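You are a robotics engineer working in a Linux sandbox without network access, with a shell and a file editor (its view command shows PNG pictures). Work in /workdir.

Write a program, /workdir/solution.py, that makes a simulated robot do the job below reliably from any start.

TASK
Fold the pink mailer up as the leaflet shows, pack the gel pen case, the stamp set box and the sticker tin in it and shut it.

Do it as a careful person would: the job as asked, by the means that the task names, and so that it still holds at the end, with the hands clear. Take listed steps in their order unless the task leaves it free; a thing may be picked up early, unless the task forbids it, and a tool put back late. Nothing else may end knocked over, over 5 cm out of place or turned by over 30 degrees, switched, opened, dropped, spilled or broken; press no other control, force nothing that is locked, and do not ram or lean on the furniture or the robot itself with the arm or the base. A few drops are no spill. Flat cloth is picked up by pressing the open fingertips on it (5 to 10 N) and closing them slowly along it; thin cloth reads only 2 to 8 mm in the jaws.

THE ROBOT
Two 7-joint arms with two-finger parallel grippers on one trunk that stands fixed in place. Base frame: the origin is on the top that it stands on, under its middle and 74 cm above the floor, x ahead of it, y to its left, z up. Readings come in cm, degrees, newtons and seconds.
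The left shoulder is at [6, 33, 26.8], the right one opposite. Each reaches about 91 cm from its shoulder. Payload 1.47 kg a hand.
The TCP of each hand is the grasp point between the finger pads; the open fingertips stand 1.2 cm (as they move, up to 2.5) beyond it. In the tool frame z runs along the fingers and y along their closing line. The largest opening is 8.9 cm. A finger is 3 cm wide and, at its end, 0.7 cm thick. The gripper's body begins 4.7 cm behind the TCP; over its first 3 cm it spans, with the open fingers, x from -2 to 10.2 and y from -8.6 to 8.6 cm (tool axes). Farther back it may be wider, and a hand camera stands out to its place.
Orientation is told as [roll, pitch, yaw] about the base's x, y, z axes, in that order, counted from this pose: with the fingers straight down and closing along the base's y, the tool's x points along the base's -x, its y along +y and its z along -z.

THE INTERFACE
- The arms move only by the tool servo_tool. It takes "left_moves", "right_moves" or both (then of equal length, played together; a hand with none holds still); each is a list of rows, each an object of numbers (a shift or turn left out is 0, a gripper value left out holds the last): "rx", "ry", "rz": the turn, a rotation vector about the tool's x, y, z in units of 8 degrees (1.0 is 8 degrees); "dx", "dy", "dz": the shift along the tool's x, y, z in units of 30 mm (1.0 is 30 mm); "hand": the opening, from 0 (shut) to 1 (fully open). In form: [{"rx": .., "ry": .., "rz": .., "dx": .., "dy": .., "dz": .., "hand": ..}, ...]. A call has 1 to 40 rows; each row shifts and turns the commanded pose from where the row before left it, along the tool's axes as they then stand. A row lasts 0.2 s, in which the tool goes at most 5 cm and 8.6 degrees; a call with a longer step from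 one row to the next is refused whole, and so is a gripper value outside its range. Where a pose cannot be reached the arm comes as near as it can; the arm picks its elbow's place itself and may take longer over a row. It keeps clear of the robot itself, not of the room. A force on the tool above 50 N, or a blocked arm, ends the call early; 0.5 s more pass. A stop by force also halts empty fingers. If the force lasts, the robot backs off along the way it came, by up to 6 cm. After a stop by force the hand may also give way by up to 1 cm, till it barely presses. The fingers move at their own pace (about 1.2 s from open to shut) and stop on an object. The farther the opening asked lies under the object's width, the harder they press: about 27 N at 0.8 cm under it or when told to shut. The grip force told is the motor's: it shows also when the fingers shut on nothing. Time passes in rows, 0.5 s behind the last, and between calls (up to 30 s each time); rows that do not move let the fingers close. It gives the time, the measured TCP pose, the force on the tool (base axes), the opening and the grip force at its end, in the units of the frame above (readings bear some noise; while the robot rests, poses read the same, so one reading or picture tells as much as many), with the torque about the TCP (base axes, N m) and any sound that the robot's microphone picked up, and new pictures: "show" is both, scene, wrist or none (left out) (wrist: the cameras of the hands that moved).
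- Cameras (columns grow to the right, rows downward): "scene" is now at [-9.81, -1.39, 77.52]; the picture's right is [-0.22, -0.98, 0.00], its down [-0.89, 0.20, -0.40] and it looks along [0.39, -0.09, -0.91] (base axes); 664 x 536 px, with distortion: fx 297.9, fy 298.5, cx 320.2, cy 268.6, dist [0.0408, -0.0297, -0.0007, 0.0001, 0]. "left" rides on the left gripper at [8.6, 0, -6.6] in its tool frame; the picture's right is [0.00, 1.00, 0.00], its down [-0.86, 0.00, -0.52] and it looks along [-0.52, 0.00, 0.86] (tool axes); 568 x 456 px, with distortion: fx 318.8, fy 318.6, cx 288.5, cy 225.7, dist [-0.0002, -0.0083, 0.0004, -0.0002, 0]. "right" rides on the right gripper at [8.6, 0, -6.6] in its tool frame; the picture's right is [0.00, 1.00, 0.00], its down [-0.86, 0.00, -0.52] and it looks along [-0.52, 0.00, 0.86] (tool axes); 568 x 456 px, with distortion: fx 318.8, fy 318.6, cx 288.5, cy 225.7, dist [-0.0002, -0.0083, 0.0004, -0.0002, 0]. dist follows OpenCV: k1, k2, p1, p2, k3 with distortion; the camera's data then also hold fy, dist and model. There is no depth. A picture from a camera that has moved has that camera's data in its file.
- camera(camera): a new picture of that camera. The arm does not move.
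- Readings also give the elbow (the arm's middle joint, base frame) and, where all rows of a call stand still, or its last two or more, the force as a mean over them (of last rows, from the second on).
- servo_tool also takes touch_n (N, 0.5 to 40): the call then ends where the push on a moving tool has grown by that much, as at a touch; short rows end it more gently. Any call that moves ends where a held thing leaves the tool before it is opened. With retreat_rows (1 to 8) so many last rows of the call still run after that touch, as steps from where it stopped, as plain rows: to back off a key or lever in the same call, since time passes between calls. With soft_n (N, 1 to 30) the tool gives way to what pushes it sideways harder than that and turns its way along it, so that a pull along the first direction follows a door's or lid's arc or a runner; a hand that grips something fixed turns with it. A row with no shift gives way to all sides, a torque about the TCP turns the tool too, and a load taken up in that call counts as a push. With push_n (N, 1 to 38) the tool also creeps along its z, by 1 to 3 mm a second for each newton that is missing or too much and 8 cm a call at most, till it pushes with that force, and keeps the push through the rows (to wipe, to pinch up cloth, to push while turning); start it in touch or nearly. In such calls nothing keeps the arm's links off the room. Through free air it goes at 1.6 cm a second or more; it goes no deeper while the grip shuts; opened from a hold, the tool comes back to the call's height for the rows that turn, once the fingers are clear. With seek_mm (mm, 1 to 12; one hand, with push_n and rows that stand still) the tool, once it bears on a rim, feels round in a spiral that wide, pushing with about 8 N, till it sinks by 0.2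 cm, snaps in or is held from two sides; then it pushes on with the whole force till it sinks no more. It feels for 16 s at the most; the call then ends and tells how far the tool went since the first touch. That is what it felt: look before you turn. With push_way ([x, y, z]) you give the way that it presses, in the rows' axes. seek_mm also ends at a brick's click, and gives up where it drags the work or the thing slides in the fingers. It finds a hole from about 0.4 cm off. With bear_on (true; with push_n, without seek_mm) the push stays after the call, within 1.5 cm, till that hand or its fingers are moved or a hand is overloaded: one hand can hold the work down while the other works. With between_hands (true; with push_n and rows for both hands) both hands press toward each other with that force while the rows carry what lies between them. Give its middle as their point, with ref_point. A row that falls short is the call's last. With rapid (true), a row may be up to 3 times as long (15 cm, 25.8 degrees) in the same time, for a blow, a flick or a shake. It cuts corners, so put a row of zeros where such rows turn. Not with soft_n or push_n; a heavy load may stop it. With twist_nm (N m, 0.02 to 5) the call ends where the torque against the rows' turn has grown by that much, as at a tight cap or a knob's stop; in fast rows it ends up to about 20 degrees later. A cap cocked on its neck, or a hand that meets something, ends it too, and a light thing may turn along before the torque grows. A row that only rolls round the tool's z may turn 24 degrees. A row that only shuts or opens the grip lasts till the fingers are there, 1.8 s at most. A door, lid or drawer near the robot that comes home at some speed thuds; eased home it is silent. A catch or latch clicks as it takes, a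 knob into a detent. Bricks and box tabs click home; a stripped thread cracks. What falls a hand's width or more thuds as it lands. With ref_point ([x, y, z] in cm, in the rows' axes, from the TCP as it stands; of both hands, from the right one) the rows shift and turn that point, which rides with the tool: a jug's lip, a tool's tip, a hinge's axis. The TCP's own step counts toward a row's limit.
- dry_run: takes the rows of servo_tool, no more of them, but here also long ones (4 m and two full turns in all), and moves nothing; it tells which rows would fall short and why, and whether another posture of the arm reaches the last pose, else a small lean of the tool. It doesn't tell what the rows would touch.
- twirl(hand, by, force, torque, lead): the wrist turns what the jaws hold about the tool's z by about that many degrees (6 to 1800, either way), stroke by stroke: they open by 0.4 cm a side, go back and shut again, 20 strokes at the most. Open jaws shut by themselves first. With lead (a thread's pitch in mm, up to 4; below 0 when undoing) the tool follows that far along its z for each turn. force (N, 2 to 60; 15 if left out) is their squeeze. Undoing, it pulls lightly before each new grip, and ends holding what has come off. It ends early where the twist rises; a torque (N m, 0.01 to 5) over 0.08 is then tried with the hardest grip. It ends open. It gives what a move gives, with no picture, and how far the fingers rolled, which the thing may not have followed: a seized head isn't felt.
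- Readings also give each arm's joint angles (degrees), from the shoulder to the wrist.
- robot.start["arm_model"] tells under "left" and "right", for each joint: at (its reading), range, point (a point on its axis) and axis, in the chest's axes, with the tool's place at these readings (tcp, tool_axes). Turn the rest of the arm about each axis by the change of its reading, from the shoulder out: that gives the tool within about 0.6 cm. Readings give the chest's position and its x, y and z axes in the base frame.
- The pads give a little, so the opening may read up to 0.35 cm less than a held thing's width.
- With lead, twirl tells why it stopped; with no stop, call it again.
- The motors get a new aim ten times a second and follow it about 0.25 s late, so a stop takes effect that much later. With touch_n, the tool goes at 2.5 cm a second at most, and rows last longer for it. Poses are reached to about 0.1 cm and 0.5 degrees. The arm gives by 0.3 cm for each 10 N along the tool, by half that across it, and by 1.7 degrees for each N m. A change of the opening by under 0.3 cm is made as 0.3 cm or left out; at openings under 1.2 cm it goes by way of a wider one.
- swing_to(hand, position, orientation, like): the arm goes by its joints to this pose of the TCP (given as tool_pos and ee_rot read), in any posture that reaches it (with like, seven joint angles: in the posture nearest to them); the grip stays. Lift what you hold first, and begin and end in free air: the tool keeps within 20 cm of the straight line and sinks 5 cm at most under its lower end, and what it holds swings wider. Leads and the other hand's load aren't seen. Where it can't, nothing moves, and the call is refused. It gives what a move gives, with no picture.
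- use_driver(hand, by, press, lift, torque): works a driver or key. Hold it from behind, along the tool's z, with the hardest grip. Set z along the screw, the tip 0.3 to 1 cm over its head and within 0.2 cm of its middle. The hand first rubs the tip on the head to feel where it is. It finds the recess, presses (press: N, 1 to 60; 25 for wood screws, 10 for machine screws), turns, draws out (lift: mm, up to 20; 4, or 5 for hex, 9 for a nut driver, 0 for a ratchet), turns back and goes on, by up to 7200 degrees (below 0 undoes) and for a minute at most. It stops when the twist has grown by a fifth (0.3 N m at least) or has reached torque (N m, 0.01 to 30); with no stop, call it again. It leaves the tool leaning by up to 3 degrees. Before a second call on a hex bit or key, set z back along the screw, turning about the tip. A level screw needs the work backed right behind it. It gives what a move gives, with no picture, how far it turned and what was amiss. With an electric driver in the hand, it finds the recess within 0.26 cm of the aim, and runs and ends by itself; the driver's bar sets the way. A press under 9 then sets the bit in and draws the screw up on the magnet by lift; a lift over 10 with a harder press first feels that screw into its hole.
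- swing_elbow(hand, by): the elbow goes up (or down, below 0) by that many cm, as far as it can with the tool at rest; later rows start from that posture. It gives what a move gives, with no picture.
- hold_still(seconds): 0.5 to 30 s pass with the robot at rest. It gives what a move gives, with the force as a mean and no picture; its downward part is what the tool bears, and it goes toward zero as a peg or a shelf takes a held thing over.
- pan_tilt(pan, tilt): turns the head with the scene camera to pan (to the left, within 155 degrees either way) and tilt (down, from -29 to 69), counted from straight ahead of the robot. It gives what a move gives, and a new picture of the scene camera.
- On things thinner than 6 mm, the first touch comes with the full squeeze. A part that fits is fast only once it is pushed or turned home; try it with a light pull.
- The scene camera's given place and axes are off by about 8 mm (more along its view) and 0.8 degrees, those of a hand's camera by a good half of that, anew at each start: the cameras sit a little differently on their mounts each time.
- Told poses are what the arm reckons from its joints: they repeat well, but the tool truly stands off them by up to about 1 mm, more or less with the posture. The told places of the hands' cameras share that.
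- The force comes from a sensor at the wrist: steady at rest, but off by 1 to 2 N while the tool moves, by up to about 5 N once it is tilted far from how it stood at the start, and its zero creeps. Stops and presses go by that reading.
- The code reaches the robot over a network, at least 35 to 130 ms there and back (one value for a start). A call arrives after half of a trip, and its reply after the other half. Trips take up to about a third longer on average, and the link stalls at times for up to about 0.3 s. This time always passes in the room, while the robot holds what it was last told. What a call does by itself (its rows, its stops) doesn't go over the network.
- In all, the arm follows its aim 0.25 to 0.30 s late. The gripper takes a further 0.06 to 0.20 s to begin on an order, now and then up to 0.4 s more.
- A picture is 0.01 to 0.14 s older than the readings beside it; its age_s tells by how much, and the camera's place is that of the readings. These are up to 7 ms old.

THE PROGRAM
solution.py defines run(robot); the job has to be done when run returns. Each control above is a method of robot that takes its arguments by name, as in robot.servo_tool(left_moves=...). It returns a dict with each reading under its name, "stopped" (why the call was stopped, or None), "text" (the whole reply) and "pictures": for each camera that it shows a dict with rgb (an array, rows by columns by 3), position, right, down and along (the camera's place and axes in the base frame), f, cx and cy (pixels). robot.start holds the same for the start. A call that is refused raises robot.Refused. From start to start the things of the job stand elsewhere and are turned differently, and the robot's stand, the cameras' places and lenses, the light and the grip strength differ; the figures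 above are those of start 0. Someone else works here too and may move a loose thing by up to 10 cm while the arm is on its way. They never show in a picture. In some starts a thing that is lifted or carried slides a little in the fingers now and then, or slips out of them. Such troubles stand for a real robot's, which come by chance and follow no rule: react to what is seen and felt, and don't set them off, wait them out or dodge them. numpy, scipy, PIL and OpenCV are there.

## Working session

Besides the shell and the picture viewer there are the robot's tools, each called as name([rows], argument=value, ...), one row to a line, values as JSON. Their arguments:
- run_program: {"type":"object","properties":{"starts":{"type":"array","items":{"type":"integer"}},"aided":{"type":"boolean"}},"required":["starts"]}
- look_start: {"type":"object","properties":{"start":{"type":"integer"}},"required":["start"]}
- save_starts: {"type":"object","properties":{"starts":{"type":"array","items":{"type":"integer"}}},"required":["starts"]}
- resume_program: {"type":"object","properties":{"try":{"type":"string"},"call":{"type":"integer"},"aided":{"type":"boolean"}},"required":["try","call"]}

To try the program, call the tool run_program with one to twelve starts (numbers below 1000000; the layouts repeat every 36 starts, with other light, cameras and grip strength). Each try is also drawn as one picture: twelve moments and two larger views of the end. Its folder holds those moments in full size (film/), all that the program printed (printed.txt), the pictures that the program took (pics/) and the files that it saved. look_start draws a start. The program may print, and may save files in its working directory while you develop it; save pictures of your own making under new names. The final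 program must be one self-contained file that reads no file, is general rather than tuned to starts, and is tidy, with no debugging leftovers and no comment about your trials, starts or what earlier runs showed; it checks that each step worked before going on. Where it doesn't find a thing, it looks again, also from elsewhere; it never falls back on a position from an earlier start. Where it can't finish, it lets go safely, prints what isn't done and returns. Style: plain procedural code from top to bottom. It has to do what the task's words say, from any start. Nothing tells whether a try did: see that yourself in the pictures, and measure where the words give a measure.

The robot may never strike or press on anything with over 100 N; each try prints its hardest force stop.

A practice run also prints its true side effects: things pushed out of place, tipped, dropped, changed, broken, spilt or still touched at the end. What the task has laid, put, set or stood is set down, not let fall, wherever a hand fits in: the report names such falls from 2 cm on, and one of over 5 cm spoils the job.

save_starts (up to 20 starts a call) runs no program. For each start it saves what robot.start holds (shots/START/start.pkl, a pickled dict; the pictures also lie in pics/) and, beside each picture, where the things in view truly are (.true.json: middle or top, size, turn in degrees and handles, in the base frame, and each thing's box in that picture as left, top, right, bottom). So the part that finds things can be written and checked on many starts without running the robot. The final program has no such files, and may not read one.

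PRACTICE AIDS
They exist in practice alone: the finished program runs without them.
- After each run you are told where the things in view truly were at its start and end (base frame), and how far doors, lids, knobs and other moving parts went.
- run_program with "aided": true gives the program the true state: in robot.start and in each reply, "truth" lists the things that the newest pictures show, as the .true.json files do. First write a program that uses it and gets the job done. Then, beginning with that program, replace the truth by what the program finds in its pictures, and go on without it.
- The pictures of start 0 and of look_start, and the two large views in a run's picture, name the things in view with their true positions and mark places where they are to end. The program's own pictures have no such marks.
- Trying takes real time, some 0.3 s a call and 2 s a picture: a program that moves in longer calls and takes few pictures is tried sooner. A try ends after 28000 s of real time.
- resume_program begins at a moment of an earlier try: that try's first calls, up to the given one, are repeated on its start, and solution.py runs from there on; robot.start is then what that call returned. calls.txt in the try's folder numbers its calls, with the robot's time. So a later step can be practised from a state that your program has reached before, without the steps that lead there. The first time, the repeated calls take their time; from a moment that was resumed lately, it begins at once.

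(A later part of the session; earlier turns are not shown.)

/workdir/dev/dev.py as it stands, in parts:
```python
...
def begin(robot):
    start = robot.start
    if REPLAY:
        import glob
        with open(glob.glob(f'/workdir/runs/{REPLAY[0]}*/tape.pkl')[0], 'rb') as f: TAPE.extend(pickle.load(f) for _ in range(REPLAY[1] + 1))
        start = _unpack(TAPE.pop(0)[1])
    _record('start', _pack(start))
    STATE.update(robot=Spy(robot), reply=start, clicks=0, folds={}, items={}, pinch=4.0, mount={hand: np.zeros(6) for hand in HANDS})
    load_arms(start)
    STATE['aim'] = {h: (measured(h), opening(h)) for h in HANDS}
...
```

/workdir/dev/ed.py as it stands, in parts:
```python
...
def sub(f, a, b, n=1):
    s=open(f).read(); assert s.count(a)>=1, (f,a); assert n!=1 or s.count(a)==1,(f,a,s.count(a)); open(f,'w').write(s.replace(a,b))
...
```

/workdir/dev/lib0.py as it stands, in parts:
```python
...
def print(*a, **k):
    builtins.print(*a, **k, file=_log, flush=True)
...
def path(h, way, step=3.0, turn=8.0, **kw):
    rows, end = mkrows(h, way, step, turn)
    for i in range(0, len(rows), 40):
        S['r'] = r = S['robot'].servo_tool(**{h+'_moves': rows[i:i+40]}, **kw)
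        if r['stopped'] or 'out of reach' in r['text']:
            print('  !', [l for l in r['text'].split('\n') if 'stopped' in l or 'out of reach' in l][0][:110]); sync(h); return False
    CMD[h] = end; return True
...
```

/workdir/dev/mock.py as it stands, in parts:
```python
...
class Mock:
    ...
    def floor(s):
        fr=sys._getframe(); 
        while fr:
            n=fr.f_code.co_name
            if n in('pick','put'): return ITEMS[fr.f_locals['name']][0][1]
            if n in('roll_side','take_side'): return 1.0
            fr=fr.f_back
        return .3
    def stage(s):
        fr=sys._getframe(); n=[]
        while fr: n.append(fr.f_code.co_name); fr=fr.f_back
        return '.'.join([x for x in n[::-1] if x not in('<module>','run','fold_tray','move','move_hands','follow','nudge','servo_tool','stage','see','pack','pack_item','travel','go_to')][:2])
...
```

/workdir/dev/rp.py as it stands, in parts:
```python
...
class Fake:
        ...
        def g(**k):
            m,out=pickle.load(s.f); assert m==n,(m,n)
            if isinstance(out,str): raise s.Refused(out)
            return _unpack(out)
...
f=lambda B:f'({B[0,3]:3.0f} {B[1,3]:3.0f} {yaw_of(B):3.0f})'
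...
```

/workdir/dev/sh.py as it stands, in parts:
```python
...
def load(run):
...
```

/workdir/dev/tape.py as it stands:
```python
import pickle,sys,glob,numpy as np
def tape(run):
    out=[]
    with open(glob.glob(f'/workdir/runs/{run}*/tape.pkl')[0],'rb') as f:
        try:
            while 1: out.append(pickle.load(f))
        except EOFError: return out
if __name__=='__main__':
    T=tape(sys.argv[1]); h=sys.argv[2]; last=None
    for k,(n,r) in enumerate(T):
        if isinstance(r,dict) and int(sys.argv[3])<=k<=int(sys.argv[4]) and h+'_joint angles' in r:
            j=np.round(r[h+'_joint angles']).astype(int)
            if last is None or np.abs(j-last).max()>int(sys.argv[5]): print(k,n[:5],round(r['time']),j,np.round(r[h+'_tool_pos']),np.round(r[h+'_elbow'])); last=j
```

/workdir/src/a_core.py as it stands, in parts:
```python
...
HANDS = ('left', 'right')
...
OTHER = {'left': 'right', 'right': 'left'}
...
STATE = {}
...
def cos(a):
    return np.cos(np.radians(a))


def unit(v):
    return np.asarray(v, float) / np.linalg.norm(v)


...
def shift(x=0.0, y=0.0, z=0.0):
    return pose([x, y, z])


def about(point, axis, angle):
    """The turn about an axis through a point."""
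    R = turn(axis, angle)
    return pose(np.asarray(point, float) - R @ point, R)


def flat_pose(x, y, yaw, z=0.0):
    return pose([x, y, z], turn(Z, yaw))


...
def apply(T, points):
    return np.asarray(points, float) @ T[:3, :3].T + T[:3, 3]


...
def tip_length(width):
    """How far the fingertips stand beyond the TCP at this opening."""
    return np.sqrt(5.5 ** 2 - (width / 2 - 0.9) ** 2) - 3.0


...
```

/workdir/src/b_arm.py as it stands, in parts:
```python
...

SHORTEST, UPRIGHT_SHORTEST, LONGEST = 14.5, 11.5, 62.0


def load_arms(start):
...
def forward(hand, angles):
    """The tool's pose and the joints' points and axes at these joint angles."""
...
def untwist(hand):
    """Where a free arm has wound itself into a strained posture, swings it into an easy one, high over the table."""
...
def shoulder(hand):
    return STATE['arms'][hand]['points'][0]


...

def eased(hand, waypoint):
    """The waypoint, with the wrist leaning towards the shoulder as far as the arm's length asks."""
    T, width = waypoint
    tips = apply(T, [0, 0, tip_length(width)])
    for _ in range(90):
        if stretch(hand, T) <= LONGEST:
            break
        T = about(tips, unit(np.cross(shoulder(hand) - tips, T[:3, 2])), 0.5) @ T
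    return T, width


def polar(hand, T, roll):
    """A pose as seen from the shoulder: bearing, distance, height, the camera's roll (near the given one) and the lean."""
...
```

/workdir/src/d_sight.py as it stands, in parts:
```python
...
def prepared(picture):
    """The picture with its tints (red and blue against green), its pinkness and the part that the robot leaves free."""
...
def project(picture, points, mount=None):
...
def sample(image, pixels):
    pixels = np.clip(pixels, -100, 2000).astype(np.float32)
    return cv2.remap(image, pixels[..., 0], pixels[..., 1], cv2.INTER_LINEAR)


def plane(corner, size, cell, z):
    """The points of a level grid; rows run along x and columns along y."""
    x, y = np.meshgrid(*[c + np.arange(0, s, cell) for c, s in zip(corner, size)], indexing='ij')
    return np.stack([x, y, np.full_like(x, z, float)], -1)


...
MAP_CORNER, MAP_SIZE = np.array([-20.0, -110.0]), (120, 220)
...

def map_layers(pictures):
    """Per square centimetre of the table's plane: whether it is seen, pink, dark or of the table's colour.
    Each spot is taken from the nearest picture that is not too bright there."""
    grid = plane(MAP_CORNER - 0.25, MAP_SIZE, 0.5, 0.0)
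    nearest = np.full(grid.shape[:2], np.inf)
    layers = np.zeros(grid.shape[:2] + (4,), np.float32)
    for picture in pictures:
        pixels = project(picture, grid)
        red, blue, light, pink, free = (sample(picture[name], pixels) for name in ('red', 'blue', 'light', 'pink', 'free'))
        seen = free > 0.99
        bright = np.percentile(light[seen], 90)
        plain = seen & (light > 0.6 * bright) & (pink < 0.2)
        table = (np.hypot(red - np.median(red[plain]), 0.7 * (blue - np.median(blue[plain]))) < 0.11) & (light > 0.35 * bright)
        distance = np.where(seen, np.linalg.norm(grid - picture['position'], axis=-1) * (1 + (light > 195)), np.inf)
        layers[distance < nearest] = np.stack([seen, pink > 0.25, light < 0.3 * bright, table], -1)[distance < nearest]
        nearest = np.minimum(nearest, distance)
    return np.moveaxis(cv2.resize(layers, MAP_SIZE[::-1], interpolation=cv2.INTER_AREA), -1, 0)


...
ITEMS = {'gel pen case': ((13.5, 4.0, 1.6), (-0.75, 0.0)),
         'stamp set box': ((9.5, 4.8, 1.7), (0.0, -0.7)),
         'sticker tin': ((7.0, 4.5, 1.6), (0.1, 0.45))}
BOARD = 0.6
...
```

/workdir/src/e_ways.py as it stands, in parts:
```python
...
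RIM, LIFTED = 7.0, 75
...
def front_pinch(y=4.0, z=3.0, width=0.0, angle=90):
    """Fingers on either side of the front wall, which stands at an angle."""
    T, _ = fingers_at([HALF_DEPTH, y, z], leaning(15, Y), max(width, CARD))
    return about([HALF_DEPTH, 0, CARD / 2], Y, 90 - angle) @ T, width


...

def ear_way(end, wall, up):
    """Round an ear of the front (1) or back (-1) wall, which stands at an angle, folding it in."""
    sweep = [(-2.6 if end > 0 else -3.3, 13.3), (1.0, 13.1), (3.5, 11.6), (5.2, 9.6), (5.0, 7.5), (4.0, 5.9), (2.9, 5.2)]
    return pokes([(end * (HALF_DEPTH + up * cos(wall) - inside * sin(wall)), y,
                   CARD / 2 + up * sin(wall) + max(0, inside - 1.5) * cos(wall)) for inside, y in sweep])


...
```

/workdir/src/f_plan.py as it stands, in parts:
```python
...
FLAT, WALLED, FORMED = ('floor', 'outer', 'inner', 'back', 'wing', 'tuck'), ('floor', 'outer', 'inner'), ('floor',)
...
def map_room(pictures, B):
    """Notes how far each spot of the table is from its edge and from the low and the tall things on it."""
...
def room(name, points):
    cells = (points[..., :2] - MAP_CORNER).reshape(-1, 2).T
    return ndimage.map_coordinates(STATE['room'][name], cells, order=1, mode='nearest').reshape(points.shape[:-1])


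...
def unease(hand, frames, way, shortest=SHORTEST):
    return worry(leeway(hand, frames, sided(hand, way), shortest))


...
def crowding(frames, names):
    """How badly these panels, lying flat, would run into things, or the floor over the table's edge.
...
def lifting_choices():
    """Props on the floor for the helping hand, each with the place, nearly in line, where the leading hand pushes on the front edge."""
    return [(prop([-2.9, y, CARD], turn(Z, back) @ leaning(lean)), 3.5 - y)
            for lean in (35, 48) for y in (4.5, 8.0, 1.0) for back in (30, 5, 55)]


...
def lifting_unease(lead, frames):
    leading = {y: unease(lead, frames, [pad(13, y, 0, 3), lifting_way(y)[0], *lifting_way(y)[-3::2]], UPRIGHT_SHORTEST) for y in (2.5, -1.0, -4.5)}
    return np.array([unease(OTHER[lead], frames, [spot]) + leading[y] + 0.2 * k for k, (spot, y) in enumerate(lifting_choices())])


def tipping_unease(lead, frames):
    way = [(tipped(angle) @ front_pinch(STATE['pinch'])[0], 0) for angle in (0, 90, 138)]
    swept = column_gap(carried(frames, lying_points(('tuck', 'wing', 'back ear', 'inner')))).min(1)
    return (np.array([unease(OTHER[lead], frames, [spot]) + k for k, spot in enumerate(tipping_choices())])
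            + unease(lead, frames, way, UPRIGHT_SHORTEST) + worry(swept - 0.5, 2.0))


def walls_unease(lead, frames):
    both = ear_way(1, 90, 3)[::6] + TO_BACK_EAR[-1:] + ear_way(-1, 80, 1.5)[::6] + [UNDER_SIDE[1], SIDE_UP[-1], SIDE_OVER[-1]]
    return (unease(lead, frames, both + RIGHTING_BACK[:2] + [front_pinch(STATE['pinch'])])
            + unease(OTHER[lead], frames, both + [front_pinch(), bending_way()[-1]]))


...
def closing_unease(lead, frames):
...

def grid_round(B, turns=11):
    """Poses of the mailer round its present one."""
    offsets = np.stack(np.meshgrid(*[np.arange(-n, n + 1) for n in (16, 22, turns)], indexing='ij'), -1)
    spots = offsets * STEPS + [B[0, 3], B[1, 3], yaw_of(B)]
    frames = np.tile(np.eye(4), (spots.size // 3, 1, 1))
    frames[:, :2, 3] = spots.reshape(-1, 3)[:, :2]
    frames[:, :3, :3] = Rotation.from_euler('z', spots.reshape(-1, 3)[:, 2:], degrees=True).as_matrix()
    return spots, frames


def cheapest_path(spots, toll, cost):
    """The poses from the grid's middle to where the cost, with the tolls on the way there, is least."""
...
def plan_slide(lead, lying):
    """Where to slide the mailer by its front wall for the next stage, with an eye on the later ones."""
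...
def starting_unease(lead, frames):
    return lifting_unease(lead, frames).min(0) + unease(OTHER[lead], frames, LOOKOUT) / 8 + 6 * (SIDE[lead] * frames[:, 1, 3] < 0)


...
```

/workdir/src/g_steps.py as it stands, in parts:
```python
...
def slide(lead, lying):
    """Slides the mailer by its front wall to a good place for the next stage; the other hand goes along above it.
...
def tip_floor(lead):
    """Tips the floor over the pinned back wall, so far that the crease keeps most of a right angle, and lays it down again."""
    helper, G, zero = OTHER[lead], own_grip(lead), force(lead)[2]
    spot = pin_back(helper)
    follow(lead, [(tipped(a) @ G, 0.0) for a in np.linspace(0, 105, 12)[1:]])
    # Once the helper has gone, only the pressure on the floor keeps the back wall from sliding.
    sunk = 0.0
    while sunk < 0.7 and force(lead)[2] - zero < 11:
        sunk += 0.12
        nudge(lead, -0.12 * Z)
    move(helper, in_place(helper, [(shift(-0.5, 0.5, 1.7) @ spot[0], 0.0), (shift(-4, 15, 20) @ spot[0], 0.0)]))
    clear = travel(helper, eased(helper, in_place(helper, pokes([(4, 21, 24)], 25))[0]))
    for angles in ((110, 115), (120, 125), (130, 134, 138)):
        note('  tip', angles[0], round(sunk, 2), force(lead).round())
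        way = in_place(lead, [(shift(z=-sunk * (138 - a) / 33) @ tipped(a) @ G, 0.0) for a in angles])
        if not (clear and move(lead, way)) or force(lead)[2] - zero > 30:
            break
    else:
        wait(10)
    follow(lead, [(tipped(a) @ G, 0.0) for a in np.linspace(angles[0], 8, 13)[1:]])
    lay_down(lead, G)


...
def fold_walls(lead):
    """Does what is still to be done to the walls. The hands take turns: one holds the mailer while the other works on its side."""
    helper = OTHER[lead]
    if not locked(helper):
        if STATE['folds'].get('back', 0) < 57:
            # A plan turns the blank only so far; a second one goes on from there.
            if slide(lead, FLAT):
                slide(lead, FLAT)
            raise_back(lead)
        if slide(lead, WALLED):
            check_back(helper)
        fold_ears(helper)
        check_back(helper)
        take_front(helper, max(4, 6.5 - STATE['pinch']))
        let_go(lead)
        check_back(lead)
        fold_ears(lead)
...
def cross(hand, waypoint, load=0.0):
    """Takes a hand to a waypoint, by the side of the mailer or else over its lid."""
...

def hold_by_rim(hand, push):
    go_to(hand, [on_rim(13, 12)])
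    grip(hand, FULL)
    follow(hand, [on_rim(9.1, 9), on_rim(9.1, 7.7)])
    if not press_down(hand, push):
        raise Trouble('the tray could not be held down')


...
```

View /workdir/v/a.png

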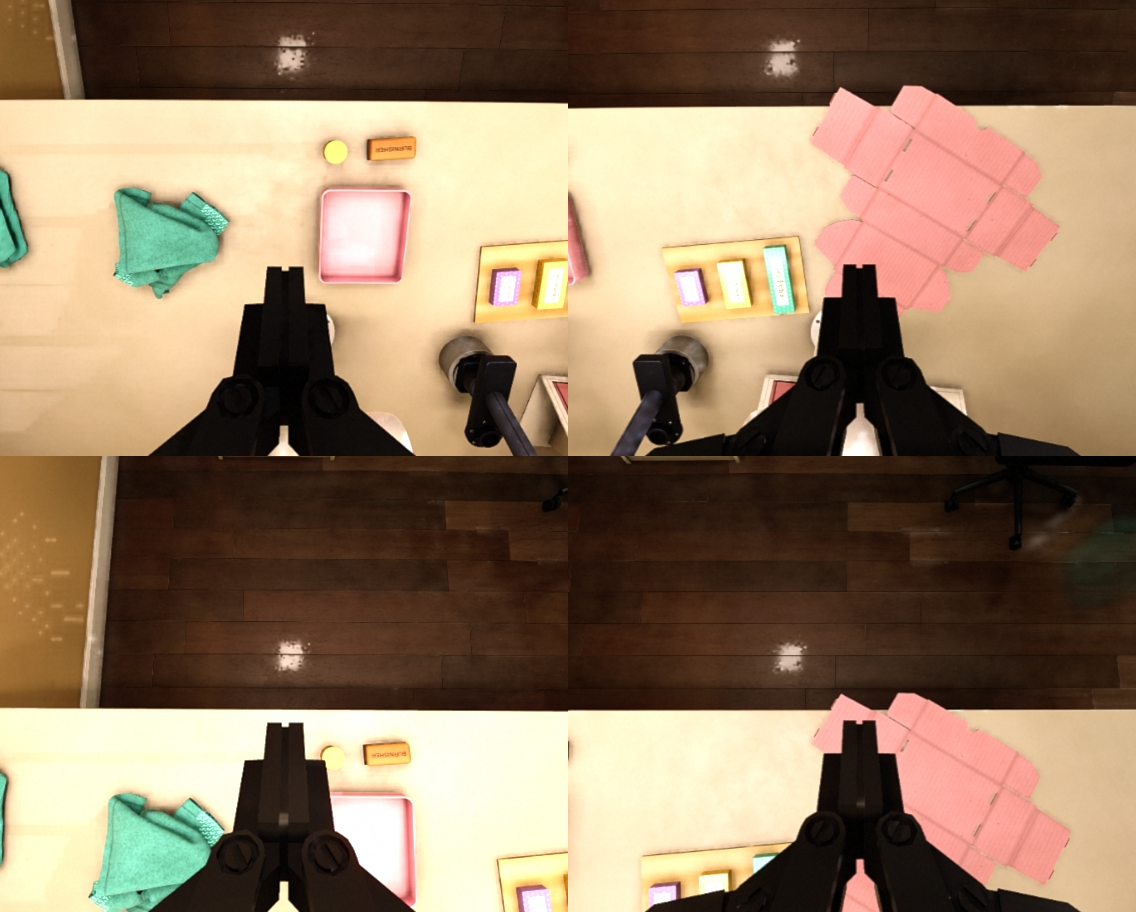

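```bash
cd /workdir/dev; cat > q27.py <<'E'
# caches the survey pictures of all runs
from rp import *
import os
out={}
for d in sorted(glob.glob('/workdir/runs/1*_start*'))+sorted(glob.glob('/workdir/runs/09*_start*')):
    if not os.path.exists(d+'/shots.pkl'): continue
    st=int(d.split('start')[1])
    if st in out: continue
    S=[]
    with open(d+'/shots.pkl','rb') as f:
        try:
            while len(S)<4:
                s=pickle.load(f)
                if not s['tag'].startswith('survey'): break
                S.append(s)
        except EOFError: pass
    if len(S)==4 and 'balls' in S[0]: out[st]=S
pickle.dump(out,open('/tmp/surv4.pkl','wb')); print(len(out),sorted(out))
E
python3 q27.py; python3 - <<'E'
from rp import *
S=pickle.load(open('/tmp/surv4.pkl','rb'))
for st in (589386,534):
  for s in S[st]:
    p=prepared(dict(s,rgb=cv2.imdecode(np.frombuffer(s['png'],np.uint8),1)))
    grid = plane(MAP_CORNER - 0.25, MAP_SIZE, 0.5, 0.0); px=project(p,grid)
    red, blue, light, pink, free = (sample(p[name], px) for name in ('red', 'blue', 'light', 'pink', 'free'))
    ok=(free>.99)&(pink<.2)&(grid[...,0]<48)
    print(st,' '.join(f'{l}:({np.median(red[m]):.2f},{np.median(blue[m]):.2f})n{m.sum()}' for l in range(90,255,15) for m in [ok&(light>=l)&(light<l+15)] if m.sum()>100))
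E
```

```text
81 [3, 11, 16, 19, 21, 24, 25, 26, 27, 31, 32, 33, 34, 35, 368, 396, 407, 413, 415, 419, 426, 433, 434, 436, 437, 438, 439, 440, 441, 442, 444, 445, 446, 447, 448, 450, 452, 453, 454, 456, 457, 458, 459, 460, 461, 463, 464, 465, 466, 467, 468, 469, 470, 471, 472, 473, 476, 477, 478, 479, 480, 481, 482, 485, 487, 491, 498, 510, 511, 513, 515, 520, 521, 523, 529, 532, 533, 534, 536, 121709, 589386]
589386 90:(0.19,-0.26)n235 105:(0.15,-0.24)n248 120:(-0.26,-0.23)n303 135:(0.04,-0.22)n601 150:(-0.47,-0.20)n898 165:(0.19,-0.28)n1854 180:(0.18,-0.26)n2699 195:(0.16,-0.24)n3926 210:(0.13,-0.22)n5327 225:(0.05,-0.20)n5547 240:(0.02,-0.01)n634
589386 90:(0.20,-0.25)n107 105:(0.18,-0.28)n106 120:(0.20,-0.33)n963 135:(0.18,-0.31)n1670 150:(0.18,-0.29)n2428 165:(0.17,-0.26)n2714 180:(0.16,-0.24)n3377 195:(0.15,-0.23)n1265 210:(0.12,-0.21)n1561 225:(0.05,-0.18)n4415 240:(0.00,-0.01)n306
589386 165:(-0.46,-0.20)n213 180:(-0.47,-0.19)n437 195:(0.04,-0.19)n257 210:(0.09,-0.22)n259 225:(0.02,-0.21)n1571 240:(0.00,-0.11)n5693
589386 165:(0.16,-0.24)n146 180:(0.15,-0.23)n2116 195:(0.14,-0.21)n288 210:(0.11,-0.20)n303 225:(0.04,-0.16)n3754 240:(0.01,-0.16)n268
534 90:(0.15,-0.23)n1365 105:(0.17,-0.28)n3672 120:(0.15,-0.26)n6580 135:(0.13,-0.23)n8019 150:(0.12,-0.18)n472
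534 90:(0.21,-0.33)n1310 105:(0.20,-0.30)n5112 120:(0.18,-0.28)n4857 135:(0.18,-0.25)n1744 150:(0.16,-0.21)n4483 165:(0.16,-0.20)n437
534 90:(-0.61,-0.21)n472 105:(0.14,-0.22)n386 120:(0.13,-0.23)n487 135:(0.12,-0.22)n4996 150:(0.12,-0.20)n1683
534 120:(0.16,-0.27)n1347 135:(0.17,-0.26)n1011 150:(0.17,-0.21)n436 165:(0.16,-0.20)n3531 180:(0.16,-0.20)n170
```

```bash
cd /workdir/dev; cat ed.py; cat > q28.py <<'E'
from rp import *
S=pickle.load(open('/tmp/surv4.pkl','rb'))
tag=sys.argv[1]; out={}
for st,ss in S.items():
    P=[prepared(dict(s,rgb=cv2.imdecode(np.frombuffer(s['png'],np.uint8),1))) for s in ss]
    T={t['name']:t for s in ss for t in s['truth']}
    if not all(n in T for n in list(ITEMS)+['pink mailer']): continue
    STATE['items']={n:flat_pose(*T[n]['centre'][:2],T[n]['yaw'],BOARD) for n in ITEMS}
    B=flat_pose(*T['pink mailer']['centre'][:2],T['pink mailer']['yaw']-90)
    if B[0,0]<0: B=B@flat_pose(0,0,180)
    map_room(P,B); out[st]=(dict(STATE['room']),B,dict(STATE['items']))
pickle.dump(out,open(f'/tmp/rooms_{tag}.pkl','wb'))
E
time python3 q28.py old
python3 - <<'E'
exec(open('/workdir/dev/ed.py').read())
sub(D,"""        plain = seen & (light > 0.6 * bright) & (pink < 0.2)
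        table = (np.hypot(red - np.median(red[plain]), 0.7 * (blue - np.median(blue[plain]))) < 0.11) & (light > 0.35 * bright)
""","""        table = table_tinted(red, blue, light, seen & (light > 0.6 * bright) & (pink < 0.2)) & (light > 0.35 * bright)
""")
sub(D,'''def map_layers(pictures):''','''def table_tinted(red, blue, light, plain):
    """Where the tint is that of most of the plain spots. It washes out towards white, so bright spots are also compared with their like."""
    def like(spots):
        return np.hypot(red - np.median(red[spots]), 0.7 * (blue - np.median(blue[spots]))) < 0.11

    table = like(plain)
    for level in range(180, 256, 10):
        band = np.abs(light - level) < 8
        if np.sum(plain & band) > 1500:
            table |= band & like(plain & band)
    return table


def map_layers(pictures):''')
E
time python3 q28.py new
cat > q29.py <<'E'
from rp import *
a,b=(pickle.load(open(f'/tmp/rooms_{t}.pkl','rb')) for t in sys.argv[1:3])
cells=plane(MAP_CORNER,MAP_SIZE,1.0,0.0); W=(cells[...,0]>12)&(cells[...,0]<65)&(np.abs(cells[...,1])<70)
by={}
for st in a: by.setdefault(st%36,[]).append(st)
for l in sorted(by):
    print(l,' | '.join(f"{st}: t{np.sum(W&(a[st][0]['tall']<0))}>{np.sum(W&(b[st][0]['tall']<0))} l{np.sum(a[st][0]['low']<0)}>{np.sum(b[st][0]['low']<0)}" for st in by[l]))
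E
python3 q29.py old new
```

```text
import re, os
os.chdir('/workdir/src')
def sub(f, a, b, n=1):
    s=open(f).read(); assert s.count(a)>=1, (f,a); assert n!=1 or s.count(a)==1,(f,a,s.count(a)); open(f,'w').write(s.replace(a,b))
def fn(f, name, new):
    s=open(f).read(); i=s.index('def '+name+'('); rest=s[i:]; j=re.search(r'\n\n\n(?=\S)|\n*\Z', rest).start()
    open(f,'w').write(s[:i]+new.strip('\n')+(rest[j:] if new.strip() else rest[j:].lstrip('\n')))
A,B,D,E,F,G='a_core.py','b_arm.py','d_sight.py','e_ways.py','f_plan.py','g_steps.py'
0 396: t385>385 l420>420 | 468: t389>389 l448>448
1 433: t395>395 l437>437 | 469: t425>425 l447>447
2 434: t414>414 l431>431 | 470: t416>416 l422>422
3 471: t488>488 l429>429 | 3: t492>492 l409>409
4 436: t350>350 l422>422 | 472: t365>365 l438>438
5 437: t369>369 l443>443 | 473: t388>388 l444>444
6 438: t0>0 l427>427 | 510: t0>0 l416>416
7 439: t711>711 l432>432 | 511: t720>720 l425>425
8 440: t409>409 l434>434 | 476: t426>426 l447>447 | 368: t412>412 l445>445
9 441: t365>365 l444>444 | 477: t381>381 l450>450 | 513: t389>389 l441>441
10 442: t328>328 l431>431 | 478: t340>340 l423>423
11 479: t171>171 l433>433 | 515: t164>164 l405>405 | 11: t165>165 l425>425 | 407: t164>164 l404>404
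12 444: t389>389 l434>432 | 480: t430>430 l463>463
13 445: t309>309 l436>430 | 481: t296>296 l443>442
14 446: t0>0 l458>458 | 482: t0>0 l446>446
15 447: t241>241 l444>444
16 448: t726>726 l443>443 | 520: t748>748 l437>437 | 16: t721>721 l434>434
17 485: t505>505 l415>415 | 521: t515>515 l433>433 | 413: t506>506 l430>430
18 450: t388>388 l442>442
19 415: t727>727 l423>423 | 487: t717>717 l436>436 | 523: t738>738 l444>444 | 19: t716>716 l450>450
20 452: t403>403 l409>409
21 453: t306>306 l415>409 | 21: t315>315 l423>421
22 454: t393>393 l410>410
23 419: t357>357 l429>429 | 491: t353>353 l397>397
24 456: t391>391 l443>443 | 24: t377>377 l434>434
25 457: t356>356 l408>407 | 529: t364>364 l405>402 | 25: t364>364 l417>417
26 458: t450>449 l378>371 | 26: t400>400 l428>428
27 459: t352>352 l458>458 | 27: t347>347 l462>462
28 460: t500>500 l425>425 | 532: t515>515 l424>424
29 461: t730>730 l441>441 | 533: t750>750 l409>409 | 121709: t717>717 l441>441
30 426: t722>722 l436>436 | 498: t718>718 l404>404 | 534: t756>756 l429>429 | 589386: t1413>712 l426>394
31 463: t389>389 l430>430 | 31: t435>435 l455>455
32 464: t378>378 l438>438 | 536: t368>368 l440>439 | 32: t393>393 l429>429
33 465: t401>401 l433>433 | 33: t420>420 l440>440
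34 466: t416>416 l443>443 | 34: t404>404 l427>427
35 467: t377>377 l440>440 | 35: t356>356 l422>422
real	0m11.722s
user	0m11.929s
sys	0m0.671s

real	0m14.012s
user	0m14.101s
sys	0m0.777s
```

```bash
cd /workdir/dev; cat > q30.py <<'E'
from rp import *
from tape import tape
import os
R=pickle.load(open('/tmp/rooms_new.pkl','rb')); done=set()
for d in sorted(glob.glob('/workdir/runs/11[013]_start*'))[::-1]:
    st=int(d.split('start')[1])
    if st not in R or st%36 in done: continue
    done.add(st%36); STATE['room']=R[st][0]
    T=tape(os.path.basename(d)); load_arms(T[0][1]); best={h:(0,None) for h in HANDS}
    t=STATE['room']['table']; g=np.array([t[21,110]-t[20,110],t[20,111]-t[20,110]]); t0=t[20,110]
    for k,(n,r) in enumerate(T):
        if isinstance(r,dict) and 'left_elbow' in r and n!='camera':
            for h in HANDS:
                e=forward(h,np.array(r[h+'_joint angles']))[1][3]; v=t0+g@e[:2]
                if v>best[h][0]: best[h]=(round(v),k,e.round())
    print(st%36,st,'edge dir',round(np.degrees(np.arctan2(-g[1],-g[0]))),'dist',round(t0),'shoulders',[round(t0+g@shoulder(h)[:2]) for h in HANDS],best['left'],best['right'])
E
python3 q30.py | sort -n
```

```text
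0 468 edge dir 0 dist 48 shoulders [42, 42] (58, 10, array([-10.,  31.,  52.])) (60, 67, array([-12., -31.,  51.]))
1 469 edge dir 0 dist 49 shoulders [43, 43] (59, 10, array([-10.,  32.,  52.])) (68, 61, array([-19., -30.,  43.]))
2 470 edge dir 0 dist 48 shoulders [42, 42] (67, 22, array([-19.,  36.,  42.])) (63, 74, array([-15., -39.,  47.]))
3 471 edge dir 45 dist 39 shoulders [11, 58] (24, 6, array([-10.,  32.,  52.])) (68, 10, array([-10., -32.,  52.]))
4 472 edge dir 0 dist 43 shoulders [37, 37] (53, 10, array([-10.,  32.,  52.])) (61, 12, array([-18., -39.,  43.]))
5 473 edge dir 0 dist 49 shoulders [43, 43] (62, 60, array([-13.,  26.,  49.])) (59, 8, array([-10., -32.,  52.]))
6 510 edge dir 0 dist 39 shoulders [33, 33] (58, 15, array([-19.,  37.,  43.])) (49, 10, array([-10., -31.,  52.]))
7 511 edge dir 0 dist 49 shoulders [43, 43] (61, 10, array([-12.,  32.,  51.])) (61, 12, array([-12., -31.,  51.]))
8 476 edge dir 0 dist 50 shoulders [44, 44] (60, 10, array([-10.,  32.,  52.])) (70, 12, array([-20., -41.,  39.]))
9 513 edge dir 0 dist 49 shoulders [43, 43] (59, 10, array([-10.,  31.,  52.])) (63, 63, array([-14., -34.,  49.]))
10 478 edge dir 0 dist 44 shoulders [38, 38] (55, 237, array([-11.,  24.,  49.])) (62, 67, array([-18., -32.,  44.]))
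11 515 edge dir -44 dist 40 shoulders [59, 13] (76, 126, array([-10.,  41.,  51.])) (37, 33, array([-16., -21.,  43.]))
12 480 edge dir 0 dist 44 shoulders [38, 38] (54, 10, array([-10.,  32.,  52.])) (63, 71, array([-19., -30.,  43.]))
13 481 edge dir 0 dist 39 shoulders [33, 33] (49, 98, array([-10.,  50.,  45.])) (57, 101, array([-18., -38.,  44.]))
14 482 edge dir -90 dist 42 shoulders [75, 9] (83, 155, array([17., 41., 53.])) (25, 79, array([ 21., -17.,  47.]))
15 447 edge dir 0 dist 44 shoulders [38, 38] (57, 187, array([-13.,  48.,  45.])) (63, 67, array([-19., -33.,  43.]))
16 520 edge dir 0 dist 48 shoulders [42, 42] (58, 10, array([-10.,  32.,  52.])) (58, 8, array([-10., -32.,  52.]))
17 521 edge dir 0 dist 49 shoulders [43, 43] (59, 8, array([-10.,  32.,  52.])) (71, 32, array([-22., -35.,  36.]))
19 523 edge dir 0 dist 59 shoulders [53, 53] (71, 10, array([-12.,  32.,  51.])) (71, 12, array([-12., -31.,  51.]))
23 491 edge dir 0 dist 44 shoulders [38, 38] (56, 10, array([-12.,  31.,  51.])) (62, 95, array([-18., -35.,  44.]))
25 529 edge dir 0 dist 44 shoulders [38, 38] (54, 10, array([-10.,  32.,  52.])) (63, 106, array([-19., -30.,  43.]))
28 532 edge dir 0 dist 49 shoulders [43, 43] (59, 10, array([-10.,  32.,  52.])) (59, 8, array([-10., -32.,  52.]))
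29 533 edge dir 0 dist 49 shoulders [43, 43] (60, 14, array([-11.,  31.,  51.])) (61, 12, array([-12., -32.,  51.]))
30 534 edge dir 0 dist 49 shoulders [43, 43] (59, 8, array([-10.,  32.,  52.])) (61, 29, array([-12., -21.,  47.]))
31 463 edge dir 0 dist 49 shoulders [43, 43] (59, 10, array([-10.,  32.,  52.])) (69, 12, array([-20., -39.,  40.]))
32 536 edge dir 0 dist 49 shoulders [43, 43] (59, 10, array([-10.,  32.,  52.])) (62, 63, array([-13., -32.,  50.]))
33 465 edge dir 0 dist 49 shoulders [43, 43] (59, 10, array([-10.,  32.,  52.])) (67, 10, array([-18., -22.,  41.]))
34 466 edge dir 0 dist 44 shoulders [38, 38] (61, 230, array([-17.,  33.,  45.])) (63, 75, array([-19., -32.,  44.]))
35 467 edge dir 0 dist 44 shoulders [38, 38] (54, 10, array([-10.,  32.,  52.])) (60, 12, array([-16., -40.,  45.]))
```

```bash
cd /workdir/dev; cat q0.py; python3 - <<'E'
from rp import *
from tape import tape
T=tape('113_start515'); load_arms(T[0][1]); p=STATE['arms']['left']['points']
print(np.linalg.norm(p[3]-p[0]),np.linalg.norm(p[3]-p[1]),np.linalg.norm(p[4]-p[3]),p)
E
```

```text
from off import *
import pickle, lay
def setup(i):
    st=pickle.load(open(f'../shots/{i}/start.pkl','rb')); STATE['reply']=st; load_arms(st); STATE['mount']['scene']=np.zeros(6)
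    p=prepared(dict(st['pictures']['scene'],hand='scene',balls=np.vstack([robot_balls(h)*[1,1,1,1.25] for h in HANDS]+[[[-7,0,z,6] for z in range(0,60,4)]])))
    T=lay.things(i); m=T['pink mailer']; B=flat_pose(*m['centre'][:2],m['yaw']%180-90)
    STATE['items']={n:flat_pose(*T[n]['centre'][:2],T[n]['yaw'],BOARD) for n in ITEMS}
    map_room([p],B)
    # truth for the board, caddy
    cells=plane(MAP_CORNER,MAP_SIZE,1.0,0.0); S=STATE['items']['stamp set box']; q=apply(inverse(S),cells); mask=(abs(q[...,0])<8.3)&(abs(q[...,1])<13.3)
    STATE['room']['low']=ndimage.distance_transform_edt(~mask)-ndimage.distance_transform_edt(mask)
    mask=np.zeros_like(mask); mask[0,0]=1
    for n in ('caddy','burnisher'):
        if n in T: q=apply(inverse(flat_pose(*T[n]['centre'][:2],T[n]['yaw'])),cells); mask|=(abs(q[...,0])<T[n]['size'][0]/2+.5)&(abs(q[...,1])<T[n]['size'][1]/2+.5)
    STATE['room']['tall']=ndimage.distance_transform_edt(~mask)-ndimage.distance_transform_edt(mask)
    return B
f=lambda B:f'({B[0,3]:3.0f} {B[1,3]:3.0f} {yaw_of(B):3.0f})'
if __name__=='__main__':
  for i in map(int,sys.argv[1:]):
    B=setup(i); t=time.time(); lead='right' if B[1,3]<0 else 'left'
    out=f'{i:2d} {f(B)} lift '+' '.join(f'{h[0]}{lifting_unease(h,B[None]).min():.0f}/{lifting_unease(h,B[None]).argmin()}' for h in (lead,OTHER[lead]))
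    for lying,fn in ((FLAT,lambda F:tipping_unease(lead,F).min(0)),(WALLED,lambda F:walls_unease(lead,F)),(FORMED,lambda F:closing_unease(lead,F))):
        STATE['box']=B; path=plan_slide(lead,lying); B=path[-1] if path else B
        out+=f" | {f(B) if path else '     stay    '} p{STATE['planned'][0]:4.1f} u{fn(B[None])[0]:3.0f} c{crowding(B[None],lying)[0]:3.0f}"
    print(out,f'{time.time()-t:.0f}s',flush=True)
29.76548505180589 29.76548505180589 35.115491585668735 [[ 6.0034   33.0112   26.8     ]
 [ 6.0034   33.0112   26.8     ]
 [-0.937406 37.039812 54.98    ]
 [ 3.163184 34.090632 56.41    ]
 [31.797248 13.776358 57.13    ]
 [31.797248 13.776358 57.13    ]
 [38.02812   9.417604 47.43    ]]
```

```bash
cd /workdir/dev; cat > q31.py <<'E'
# planned places per layout, from the real survey maps
from rp import *
from tape import tape
R=pickle.load(open('/tmp/rooms_new.pkl','rb')); st0=pickle.load(open('../shots/0/start.pkl','rb')); load_arms(st0)
by={}
for st in R: by[st%36]=st
for l in (map(int,sys.argv[1:]) if sys.argv[1:] else sorted(by)):
    room_,B,items=R[by[l]]; STATE.update(room=room_,items=items,pinch=4.0)
    if l==11: B=flat_pose(27,-22,-51); STATE['pinch']=0.5
    if l==30: B=flat_pose(21,-49,-35); STATE['pinch']=0.5
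    cost,lead=min((starting_unease(h,B[None])[0],h) for h in HANDS)
    if cost<12: STATE['pinch']=min(lifting_choices()[lifting_unease(lead,B[None])[:,0].argmin()][1]+5,4)
    out=f'{l:2d} {f(B)} {lead[0]}{cost:3.0f} p{STATE["pinch"]}'
    for lying,fn in ((FLAT,lambda F:tipping_unease(lead,F).min(0)),(FLAT,lambda F:tipping_unease(lead,F).min(0)),(WALLED,lambda F:walls_unease(lead,F)),(FORMED,lambda F:closing_unease(lead,F))):
        if lying==FORMED: STATE['pinch']=4.0
        STATE['box']=B; path=plan_slide(lead,lying); B=path[-1] if path else B
        out+=f" |{f(B)} u{fn(B[None])[0]:2.0f} c{crowding(B[None],lying)[0]:2.0f}" if path else f' |stay u{fn(B[None])[0]:2.0f}'
    print(out,flush=True)
E
(python3 q31.py 0 1 2 4 5 6 7 8 9 10 11 12 13 14 15 16 17 > /tmp/o1.txt & python3 q31.py 18 19 20 21 22 23 24 25 26 27 28 29 30 31 32 33 34 35 > /tmp/o2.txt; wait) ; cat /tmp/o1.txt /tmp/o2.txt > /tmp/old_plans.txt; cat /tmp/old_plans.txt
```

```text
 0 ( 29 -28  35) r  5 p0.5 |( 44 -26   5) u 0 c 0 |stay u 0 |( 42 -26  -1) u 0 c 0 |stay u 0
 1 ( 34 -19  -6) r  0 p4.0 |( 40 -19  -0) u 0 c 0 |stay u 0 |stay u 0 |stay u 0
 2 ( 30 -11  35) r  0 p4.0 |( 40 -14  -1) u 0 c 0 |stay u 0 |stay u 0 |stay u 0
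 4 ( 26 -30   4) r  0 p4.0 |( 41 -20  -2) u 0 c 0 |stay u 0 |( 37 -26  -2) u 0 c 0 |stay u 2
 5 ( 30 -32  23) r  3 p0.5 |( 44 -31   5) u 0 c 0 |stay u 0 |( 43 -29  -1) u 0 c 0 |stay u 0
 6 ( 20   9  40) l  6 p0.5 |( 37  15  -2) u 0 c 0 |stay u 0 |( 34  24  -2) u 2 c 0 |stay u 1
 7 ( 37 -55  14) r  4 p0.5 |( 46 -46  -4) u 0 c 0 |stay u 0 |( 43 -25  -4) u 0 c 0 |( 40 -45   8) u 0 c 0
 8 ( 29 -22 -17) r  0 p4.0 |( 41 -22  -5) u 0 c 0 |stay u 0 |stay u 0 |stay u 0
 9 ( 40 -24   7) r  0 p4.0 |( 42 -21   1) u 0 c 0 |stay u 0 |stay u 0 |stay u 0
10 ( 25 -18 -34) r  1 p0.5 |( 38 -18  -4) u 0 c 0 |stay u 0 |stay u 0 |( 37 -22  -4) u 1 c 0
11 ( 27 -22 -51) r  1 p0.5 |( 30  -8  15) u 4 c 1 |stay u 4 |( 28  24  -9) u 5 c 0 |( 32  30   3) u 1 c 0
12 ( 26 -23 -34) r  0 p4.0 |( 41 -20  -4) u 0 c 0 |stay u 0 |( 38 -20  -4) u 0 c 0 |stay u 1
13 ( 20 -22  -2) r  0 p4.0 |( 38 -15  -2) u 1 c 1 |stay u 1 |( 33 -28  -2) u 0 c 0 |stay u 2
14 ( 38  20  21) l  0 p4.0 |( 41  20   3) u 0 c 0 |stay u 0 |stay u 0 |stay u 0
15 ( 24 -19 -14) r  0 p4.0 |( 40 -19  -2) u 0 c 0 |stay u 0 |( 37 -19  -2) u 0 c 0 |stay u 0
16 ( 28 -55  -8) r  7 p0.5 |( 46 -45  -2) u 0 c 0 |stay u 0 |( 42 -28 -14) u 0 c 0 |( 39 -46   4) u 0 c 0
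17 ( 34 -48 -35) r 54 p4.0 |( 46 -31   1) u 0 c 0 |stay u 0 |( 37 -37  13) u 1 c 0 |stay u 2
18 ( 31 -28  -1) r  0 p4.0 |( 45 -28  -1) u 0 c 0 |stay u 0 |stay u 0 |( 42 -28  -1) u 0 c 0
19 ( 44 -57  -3) r 66 p4.0 |( 48 -51   3) u 1 c 0 |stay u 1 |( 51 -30   9) u10 c 0 |( 53 -33  -3) u 5 c 0
20 ( 30 -26  22) r  0 p4.0 |( 41 -20  -2) u 0 c 0 |stay u 0 |stay u 0 |stay u14
21 ( 26 -21 -28) r  0 p4.0 |( 38 -14   2) u 0 c 1 |stay u 0 |( 33 -24   2) u 0 c 0 |( 32 -30   2) u48 c 0
22 ( 24 -16  31) r  0 p4.0 |( 40 -17   1) u 0 c 0 |stay u 0 |( 39 -18   1) u 0 c 0 |stay u 5
23 ( 23 -31  32) l 36 p4.0 |( 41 -22  -4) u 2 c 0 |stay u 2 |( 38 -25   2) u 0 c 0 |stay u 0
24 ( 28 -29  31) r  5 p0.5 |( 45 -29   1) u 0 c 0 |stay u 0 |( 43 -29   1) u 0 c 0 |stay u 0
25 ( 31 -20   4) r  0 p4.0 |( 40 -20  -2) u 0 c 0 |stay u 0 |( 37 -20  -2) u 0 c 0 |stay u 0
26 ( 28 -27  39) r  7 p0.5 |( 40 -20  -3) u 0 c 0 |stay u 0 |( 38 -20  -3) u 0 c 0 |stay u 2
27 ( 33 -27  -8) r  0 p4.0 |( 41 -20  -2) u 0 c 0 |stay u 0 |( 36 -21  -2) u 0 c 0 |stay u 2
28 ( 36 -36  37) r  8 p4 |( 45 -32   7) u 0 c 0 |stay u 0 |( 42 -30  -5) u 2 c 0 |stay u 0
29 ( 28 -53 -14) r  8 p0.5 |( 44 -41  -8) u 0 c 0 |stay u 0 |( 32 -40   4) u 4 c16 |stay u 0
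30 ( 21 -49 -35) r 20 p0.5 |( 42 -36  19) u 3 c 0 |stay u 3 |( 44 -30  -5) u 0 c 1 |( 42 -42   1) u 2 c 0
31 ( 34 -25 -30) r  0 p4.0 |( 42 -22  -6) u 0 c 0 |stay u 0 |stay u 0 |stay u 0
32 ( 40 -24  -1) r  0 p4.0 |( 44 -24  -1) u 0 c 0 |stay u 0 |stay u 0 |( 43 -24  -1) u 0 c 0
33 ( 25 -24 -36) r  0 p4.0 |( 42 -23  -6) u 0 c 0 |stay u 0 |stay u 0 |stay u 0
34 ( 30 -20 -25) r  0 p4.0 |( 40 -18  -1) u 0 c 0 |stay u 0 |( 38 -18  -1) u 0 c 0 |stay u 0
35 ( 25 -30  15) r  1 p0.5 |( 40 -20  -3) u 0 c 0 |stay u 0 |( 37 -24   3) u 0 c 0 |stay u 0
```

```bash
cd /workdir/dev; python3 - <<'E'
exec(open('/workdir/dev/ed.py').read())
fn(B,'stretch','''
def to_wrist(hand, T):
    """The line from the shoulder to the middle of the wrist, for one pose of the tool or for many."""
    z = T[..., :3, 2]
    line = T[..., :3, 3] - 26.9 * z - shoulder(hand)
    across = line - np.sum(line * z, axis=-1, keepdims=True) * z
    return line - 7.6 * across / np.linalg.norm(across, axis=-1, keepdims=True)


def stretch(hand, T):
    return np.linalg.norm(to_wrist(hand, T), axis=-1)


def elbow_sticks_out(hand, T):
    """Whether the raised elbow would get so far from the table's front edge that it could meet a wall behind the table."""
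    line, length = to_wrist(hand, T), stretch(hand, T)
    rise = np.arcsin(line[2] / length) + np.arccos(np.clip((UPPER_ARM ** 2 + length ** 2 - FOREARM ** 2) / (2 * UPPER_ARM * length), -1, 1))
    elbow = shoulder(hand) + UPPER_ARM * np.cos(rise) * unit(line * [1, 1, 0])
    return np.cos(rise) < 0 and room('table', elbow) > max(72, room('table', shoulder(hand)) + 12)
''')
sub(B,"SHORTEST, UPRIGHT_SHORTEST, LONGEST = 14.5, 11.5, 62.0\n","UPPER_ARM, FOREARM = 29.8, 35.1\nSHORTEST, UPRIGHT_SHORTEST, LONGEST = 14.5, 11.5, 62.0\n")
fn(B,'eased','''
def eased(hand, waypoint):
    """The waypoint, with the wrist leaning towards the shoulder as far as the arm's length asks, or away from it for the elbow's sake."""
    T, width = waypoint
    tips = apply(T, [0, 0, tip_length(width)])
    for _ in range(90):
        lean = 0.5 if stretch(hand, T) > LONGEST else -0.5 * elbow_sticks_out(hand, T)
        if not lean:
            break
        T = about(tips, unit(np.cross(shoulder(hand) - tips, T[:3, 2])), lean) @ T
    return T, width
''')
sub(G,"pinch=4.0, mount={hand: np.zeros(6) for hand in HANDS})","pinch=4.0,\n                 mount={hand: np.zeros(6) for hand in HANDS}, room={'table': np.zeros(MAP_SIZE)})")
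sub('../dev/dev.py',"pinch=4.0, mount={hand: np.zeros(6) for hand in HANDS})","pinch=4.0, mount={hand: np.zeros(6) for hand in HANDS}, room={'table': np.zeros(MAP_SIZE)})")
sub(E,'''def ear_way(''','''def retreat(spot):
    """From a prop on the back wall, out past the tipped floor."""
    return [(shift(*offset) @ spot[0], 0.0) for offset in ((-0.5, 0.5, 1.7), (-2.2, 7.7, 10.8), (-4, 15, 20))]


def ear_way(''')
sub(G,"[(shift(-0.5, 0.5, 1.7) @ spot[0], 0.0), (shift(-4, 15, 20) @ spot[0], 0.0)]","retreat(spot)")
sub(F,"unease(OTHER[lead], frames, [spot]) + k for k","unease(OTHER[lead], frames, [spot] + retreat(spot)[1:]) + k for k")
sub(G,'''def hold_by_rim(hand, push):
''','''def hold_by_rim(hand, push):
    untwist(hand)
''')
E
(python3 q31.py 0 1 2 4 5 6 7 8 9 10 11 12 13 14 15 16 17 > /tmp/o1.txt & python3 q31.py 18 19 20 21 22 23 24 25 26 27 28 29 30 31 32 33 34 35 > /tmp/o2.txt; wait) ; cat /tmp/o1.txt /tmp/o2.txt > /tmp/new_plans.txt; diff /tmp/old_plans.txt /tmp/new_plans.txt | grep '^[<>]'
```

```text
<  2 ( 30 -11  35) r  0 p4.0 |( 40 -14  -1) u 0 c 0 |stay u 0 |stay u 0 |stay u 0
>  2 ( 30 -11  35) r  0 p4.0 |( 40 -17  -1) u 0 c 0 |stay u 0 |stay u 0 |stay u 0
<  6 ( 20   9  40) l  6 p0.5 |( 37  15  -2) u 0 c 0 |stay u 0 |( 34  24  -2) u 2 c 0 |stay u 1
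>  6 ( 20   9  40) l  6 p0.5 |( 38  18  -2) u 2 c 2 |stay u 2 |( 34  24  -2) u 2 c 0 |stay u 1
< 10 ( 25 -18 -34) r  1 p0.5 |( 38 -18  -4) u 0 c 0 |stay u 0 |stay u 0 |( 37 -22  -4) u 1 c 0
< 11 ( 27 -22 -51) r  1 p0.5 |( 30  -8  15) u 4 c 1 |stay u 4 |( 28  24  -9) u 5 c 0 |( 32  30   3) u 1 c 0
> 10 ( 25 -18 -34) r  1 p0.5 |( 40 -20  -4) u 0 c 0 |stay u 0 |( 38 -20   2) u 0 c 0 |stay u 1
> 11 ( 27 -22 -51) r  1 p0.5 |( 30 -22 -39) u 9 c 3 |stay u 9 |(  6  -7 -63) u150 c 0 |( 30  26   3) u 2 c 0
< 13 ( 20 -22  -2) r  0 p4.0 |( 38 -15  -2) u 1 c 1 |stay u 1 |( 33 -28  -2) u 0 c 0 |stay u 2
> 13 ( 20 -22  -2) r  0 p4.0 |( 38 -16   4) u 1 c 2 |stay u 1 |( 33 -28  -2) u 0 c 0 |stay u 2
< 21 ( 26 -21 -28) r  0 p4.0 |( 38 -14   2) u 0 c 1 |stay u 0 |( 33 -24   2) u 0 c 0 |( 32 -30   2) u48 c 0
> 21 ( 26 -21 -28) r  0 p4.0 |( 38 -17   2) u 2 c 1 |stay u 2 |( 33 -24   2) u 0 c 0 |( 32 -30   2) u48 c 0
```

```bash
cd /workdir/dev; python3 - <<'E'
exec(open('/workdir/dev/ed.py').read())
fn(F,'plan_slide','''
def stage_unease(lead, frames, lying):
    """The unease of the next stage, with an eye on the later ones."""
    cost = closing_unease(lead, frames)
    if lying != FORMED:
        cost = 0.2 * np.minimum(cost, 30) + walls_unease(lead, frames)
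    if lying == FLAT:
        cost = 0.2 * np.minimum(cost, 30) + tipping_unease(lead, frames).min(0)
    return cost


def plan_slide(lead, lying):
    """Where to slide the mailer by its front wall for the next stage."""
    spots, frames = grid_round(STATE['box'])
    crowded = crowding(frames, lying)
    toll = 0.05 * (crowded + unease(lead, frames, [front_pinch(STATE['pinch'], angle=LIFTED if lying == FLAT else 90)], UPRIGHT_SHORTEST))
    cost = np.full(len(frames), 1e4)
    cost[toll < 4] = stage_unease(lead, frames[toll < 4], lying)
    x, y, yaw = spots.reshape(-1, 3).T
    askew = (yaw / 25) ** 2 + (np.maximum(33 - x, 0) / 5) ** 2 + (np.maximum(np.abs(y) - 30, 0) / 12) ** 2
    return cheapest_path(spots, toll, cost + crowded + askew)
''')
sub(F,"def grid_round(B, turns=11):","def grid_round(B, turns=17):")
sub(F,"for n in (16, 22, turns)]","for n in (16, 32, turns)]")
sub(G,"""            # A plan turns the blank only so far; a second one goes on from there.
            if slide(lead, FLAT):
                slide(lead, FLAT)
""","""            slide(lead, FLAT)
""")
E
time (python3 q31.py 0 1 2 4 5 6 7 8 9 10 11 12 13 14 15 16 17 > /tmp/o1.txt & python3 q31.py 18 19 20 21 22 23 24 25 26 27 28 29 30 31 32 33 34 35 > /tmp/o2.txt; wait) ; cat /tmp/o1.txt /tmp/o2.txt > /tmp/new2_plans.txt; diff /tmp/new_plans.txt /tmp/new2_plans.txt | grep '^[<>]'
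```

```text
< 11 ( 27 -22 -51) r  1 p0.5 |( 30 -22 -39) u 9 c 3 |stay u 9 |(  6  -7 -63) u150 c 0 |( 30  26   3) u 2 c 0
> 11 ( 27 -22 -51) r  1 p0.5 |( 30 -22 -39) u 9 c 3 |stay u 9 |( 30  26  -9) u 2 c 0 |( 32  30   3) u 1 c 0
real	4m38.772s
user	8m31.253s
sys	0m24.750s
```

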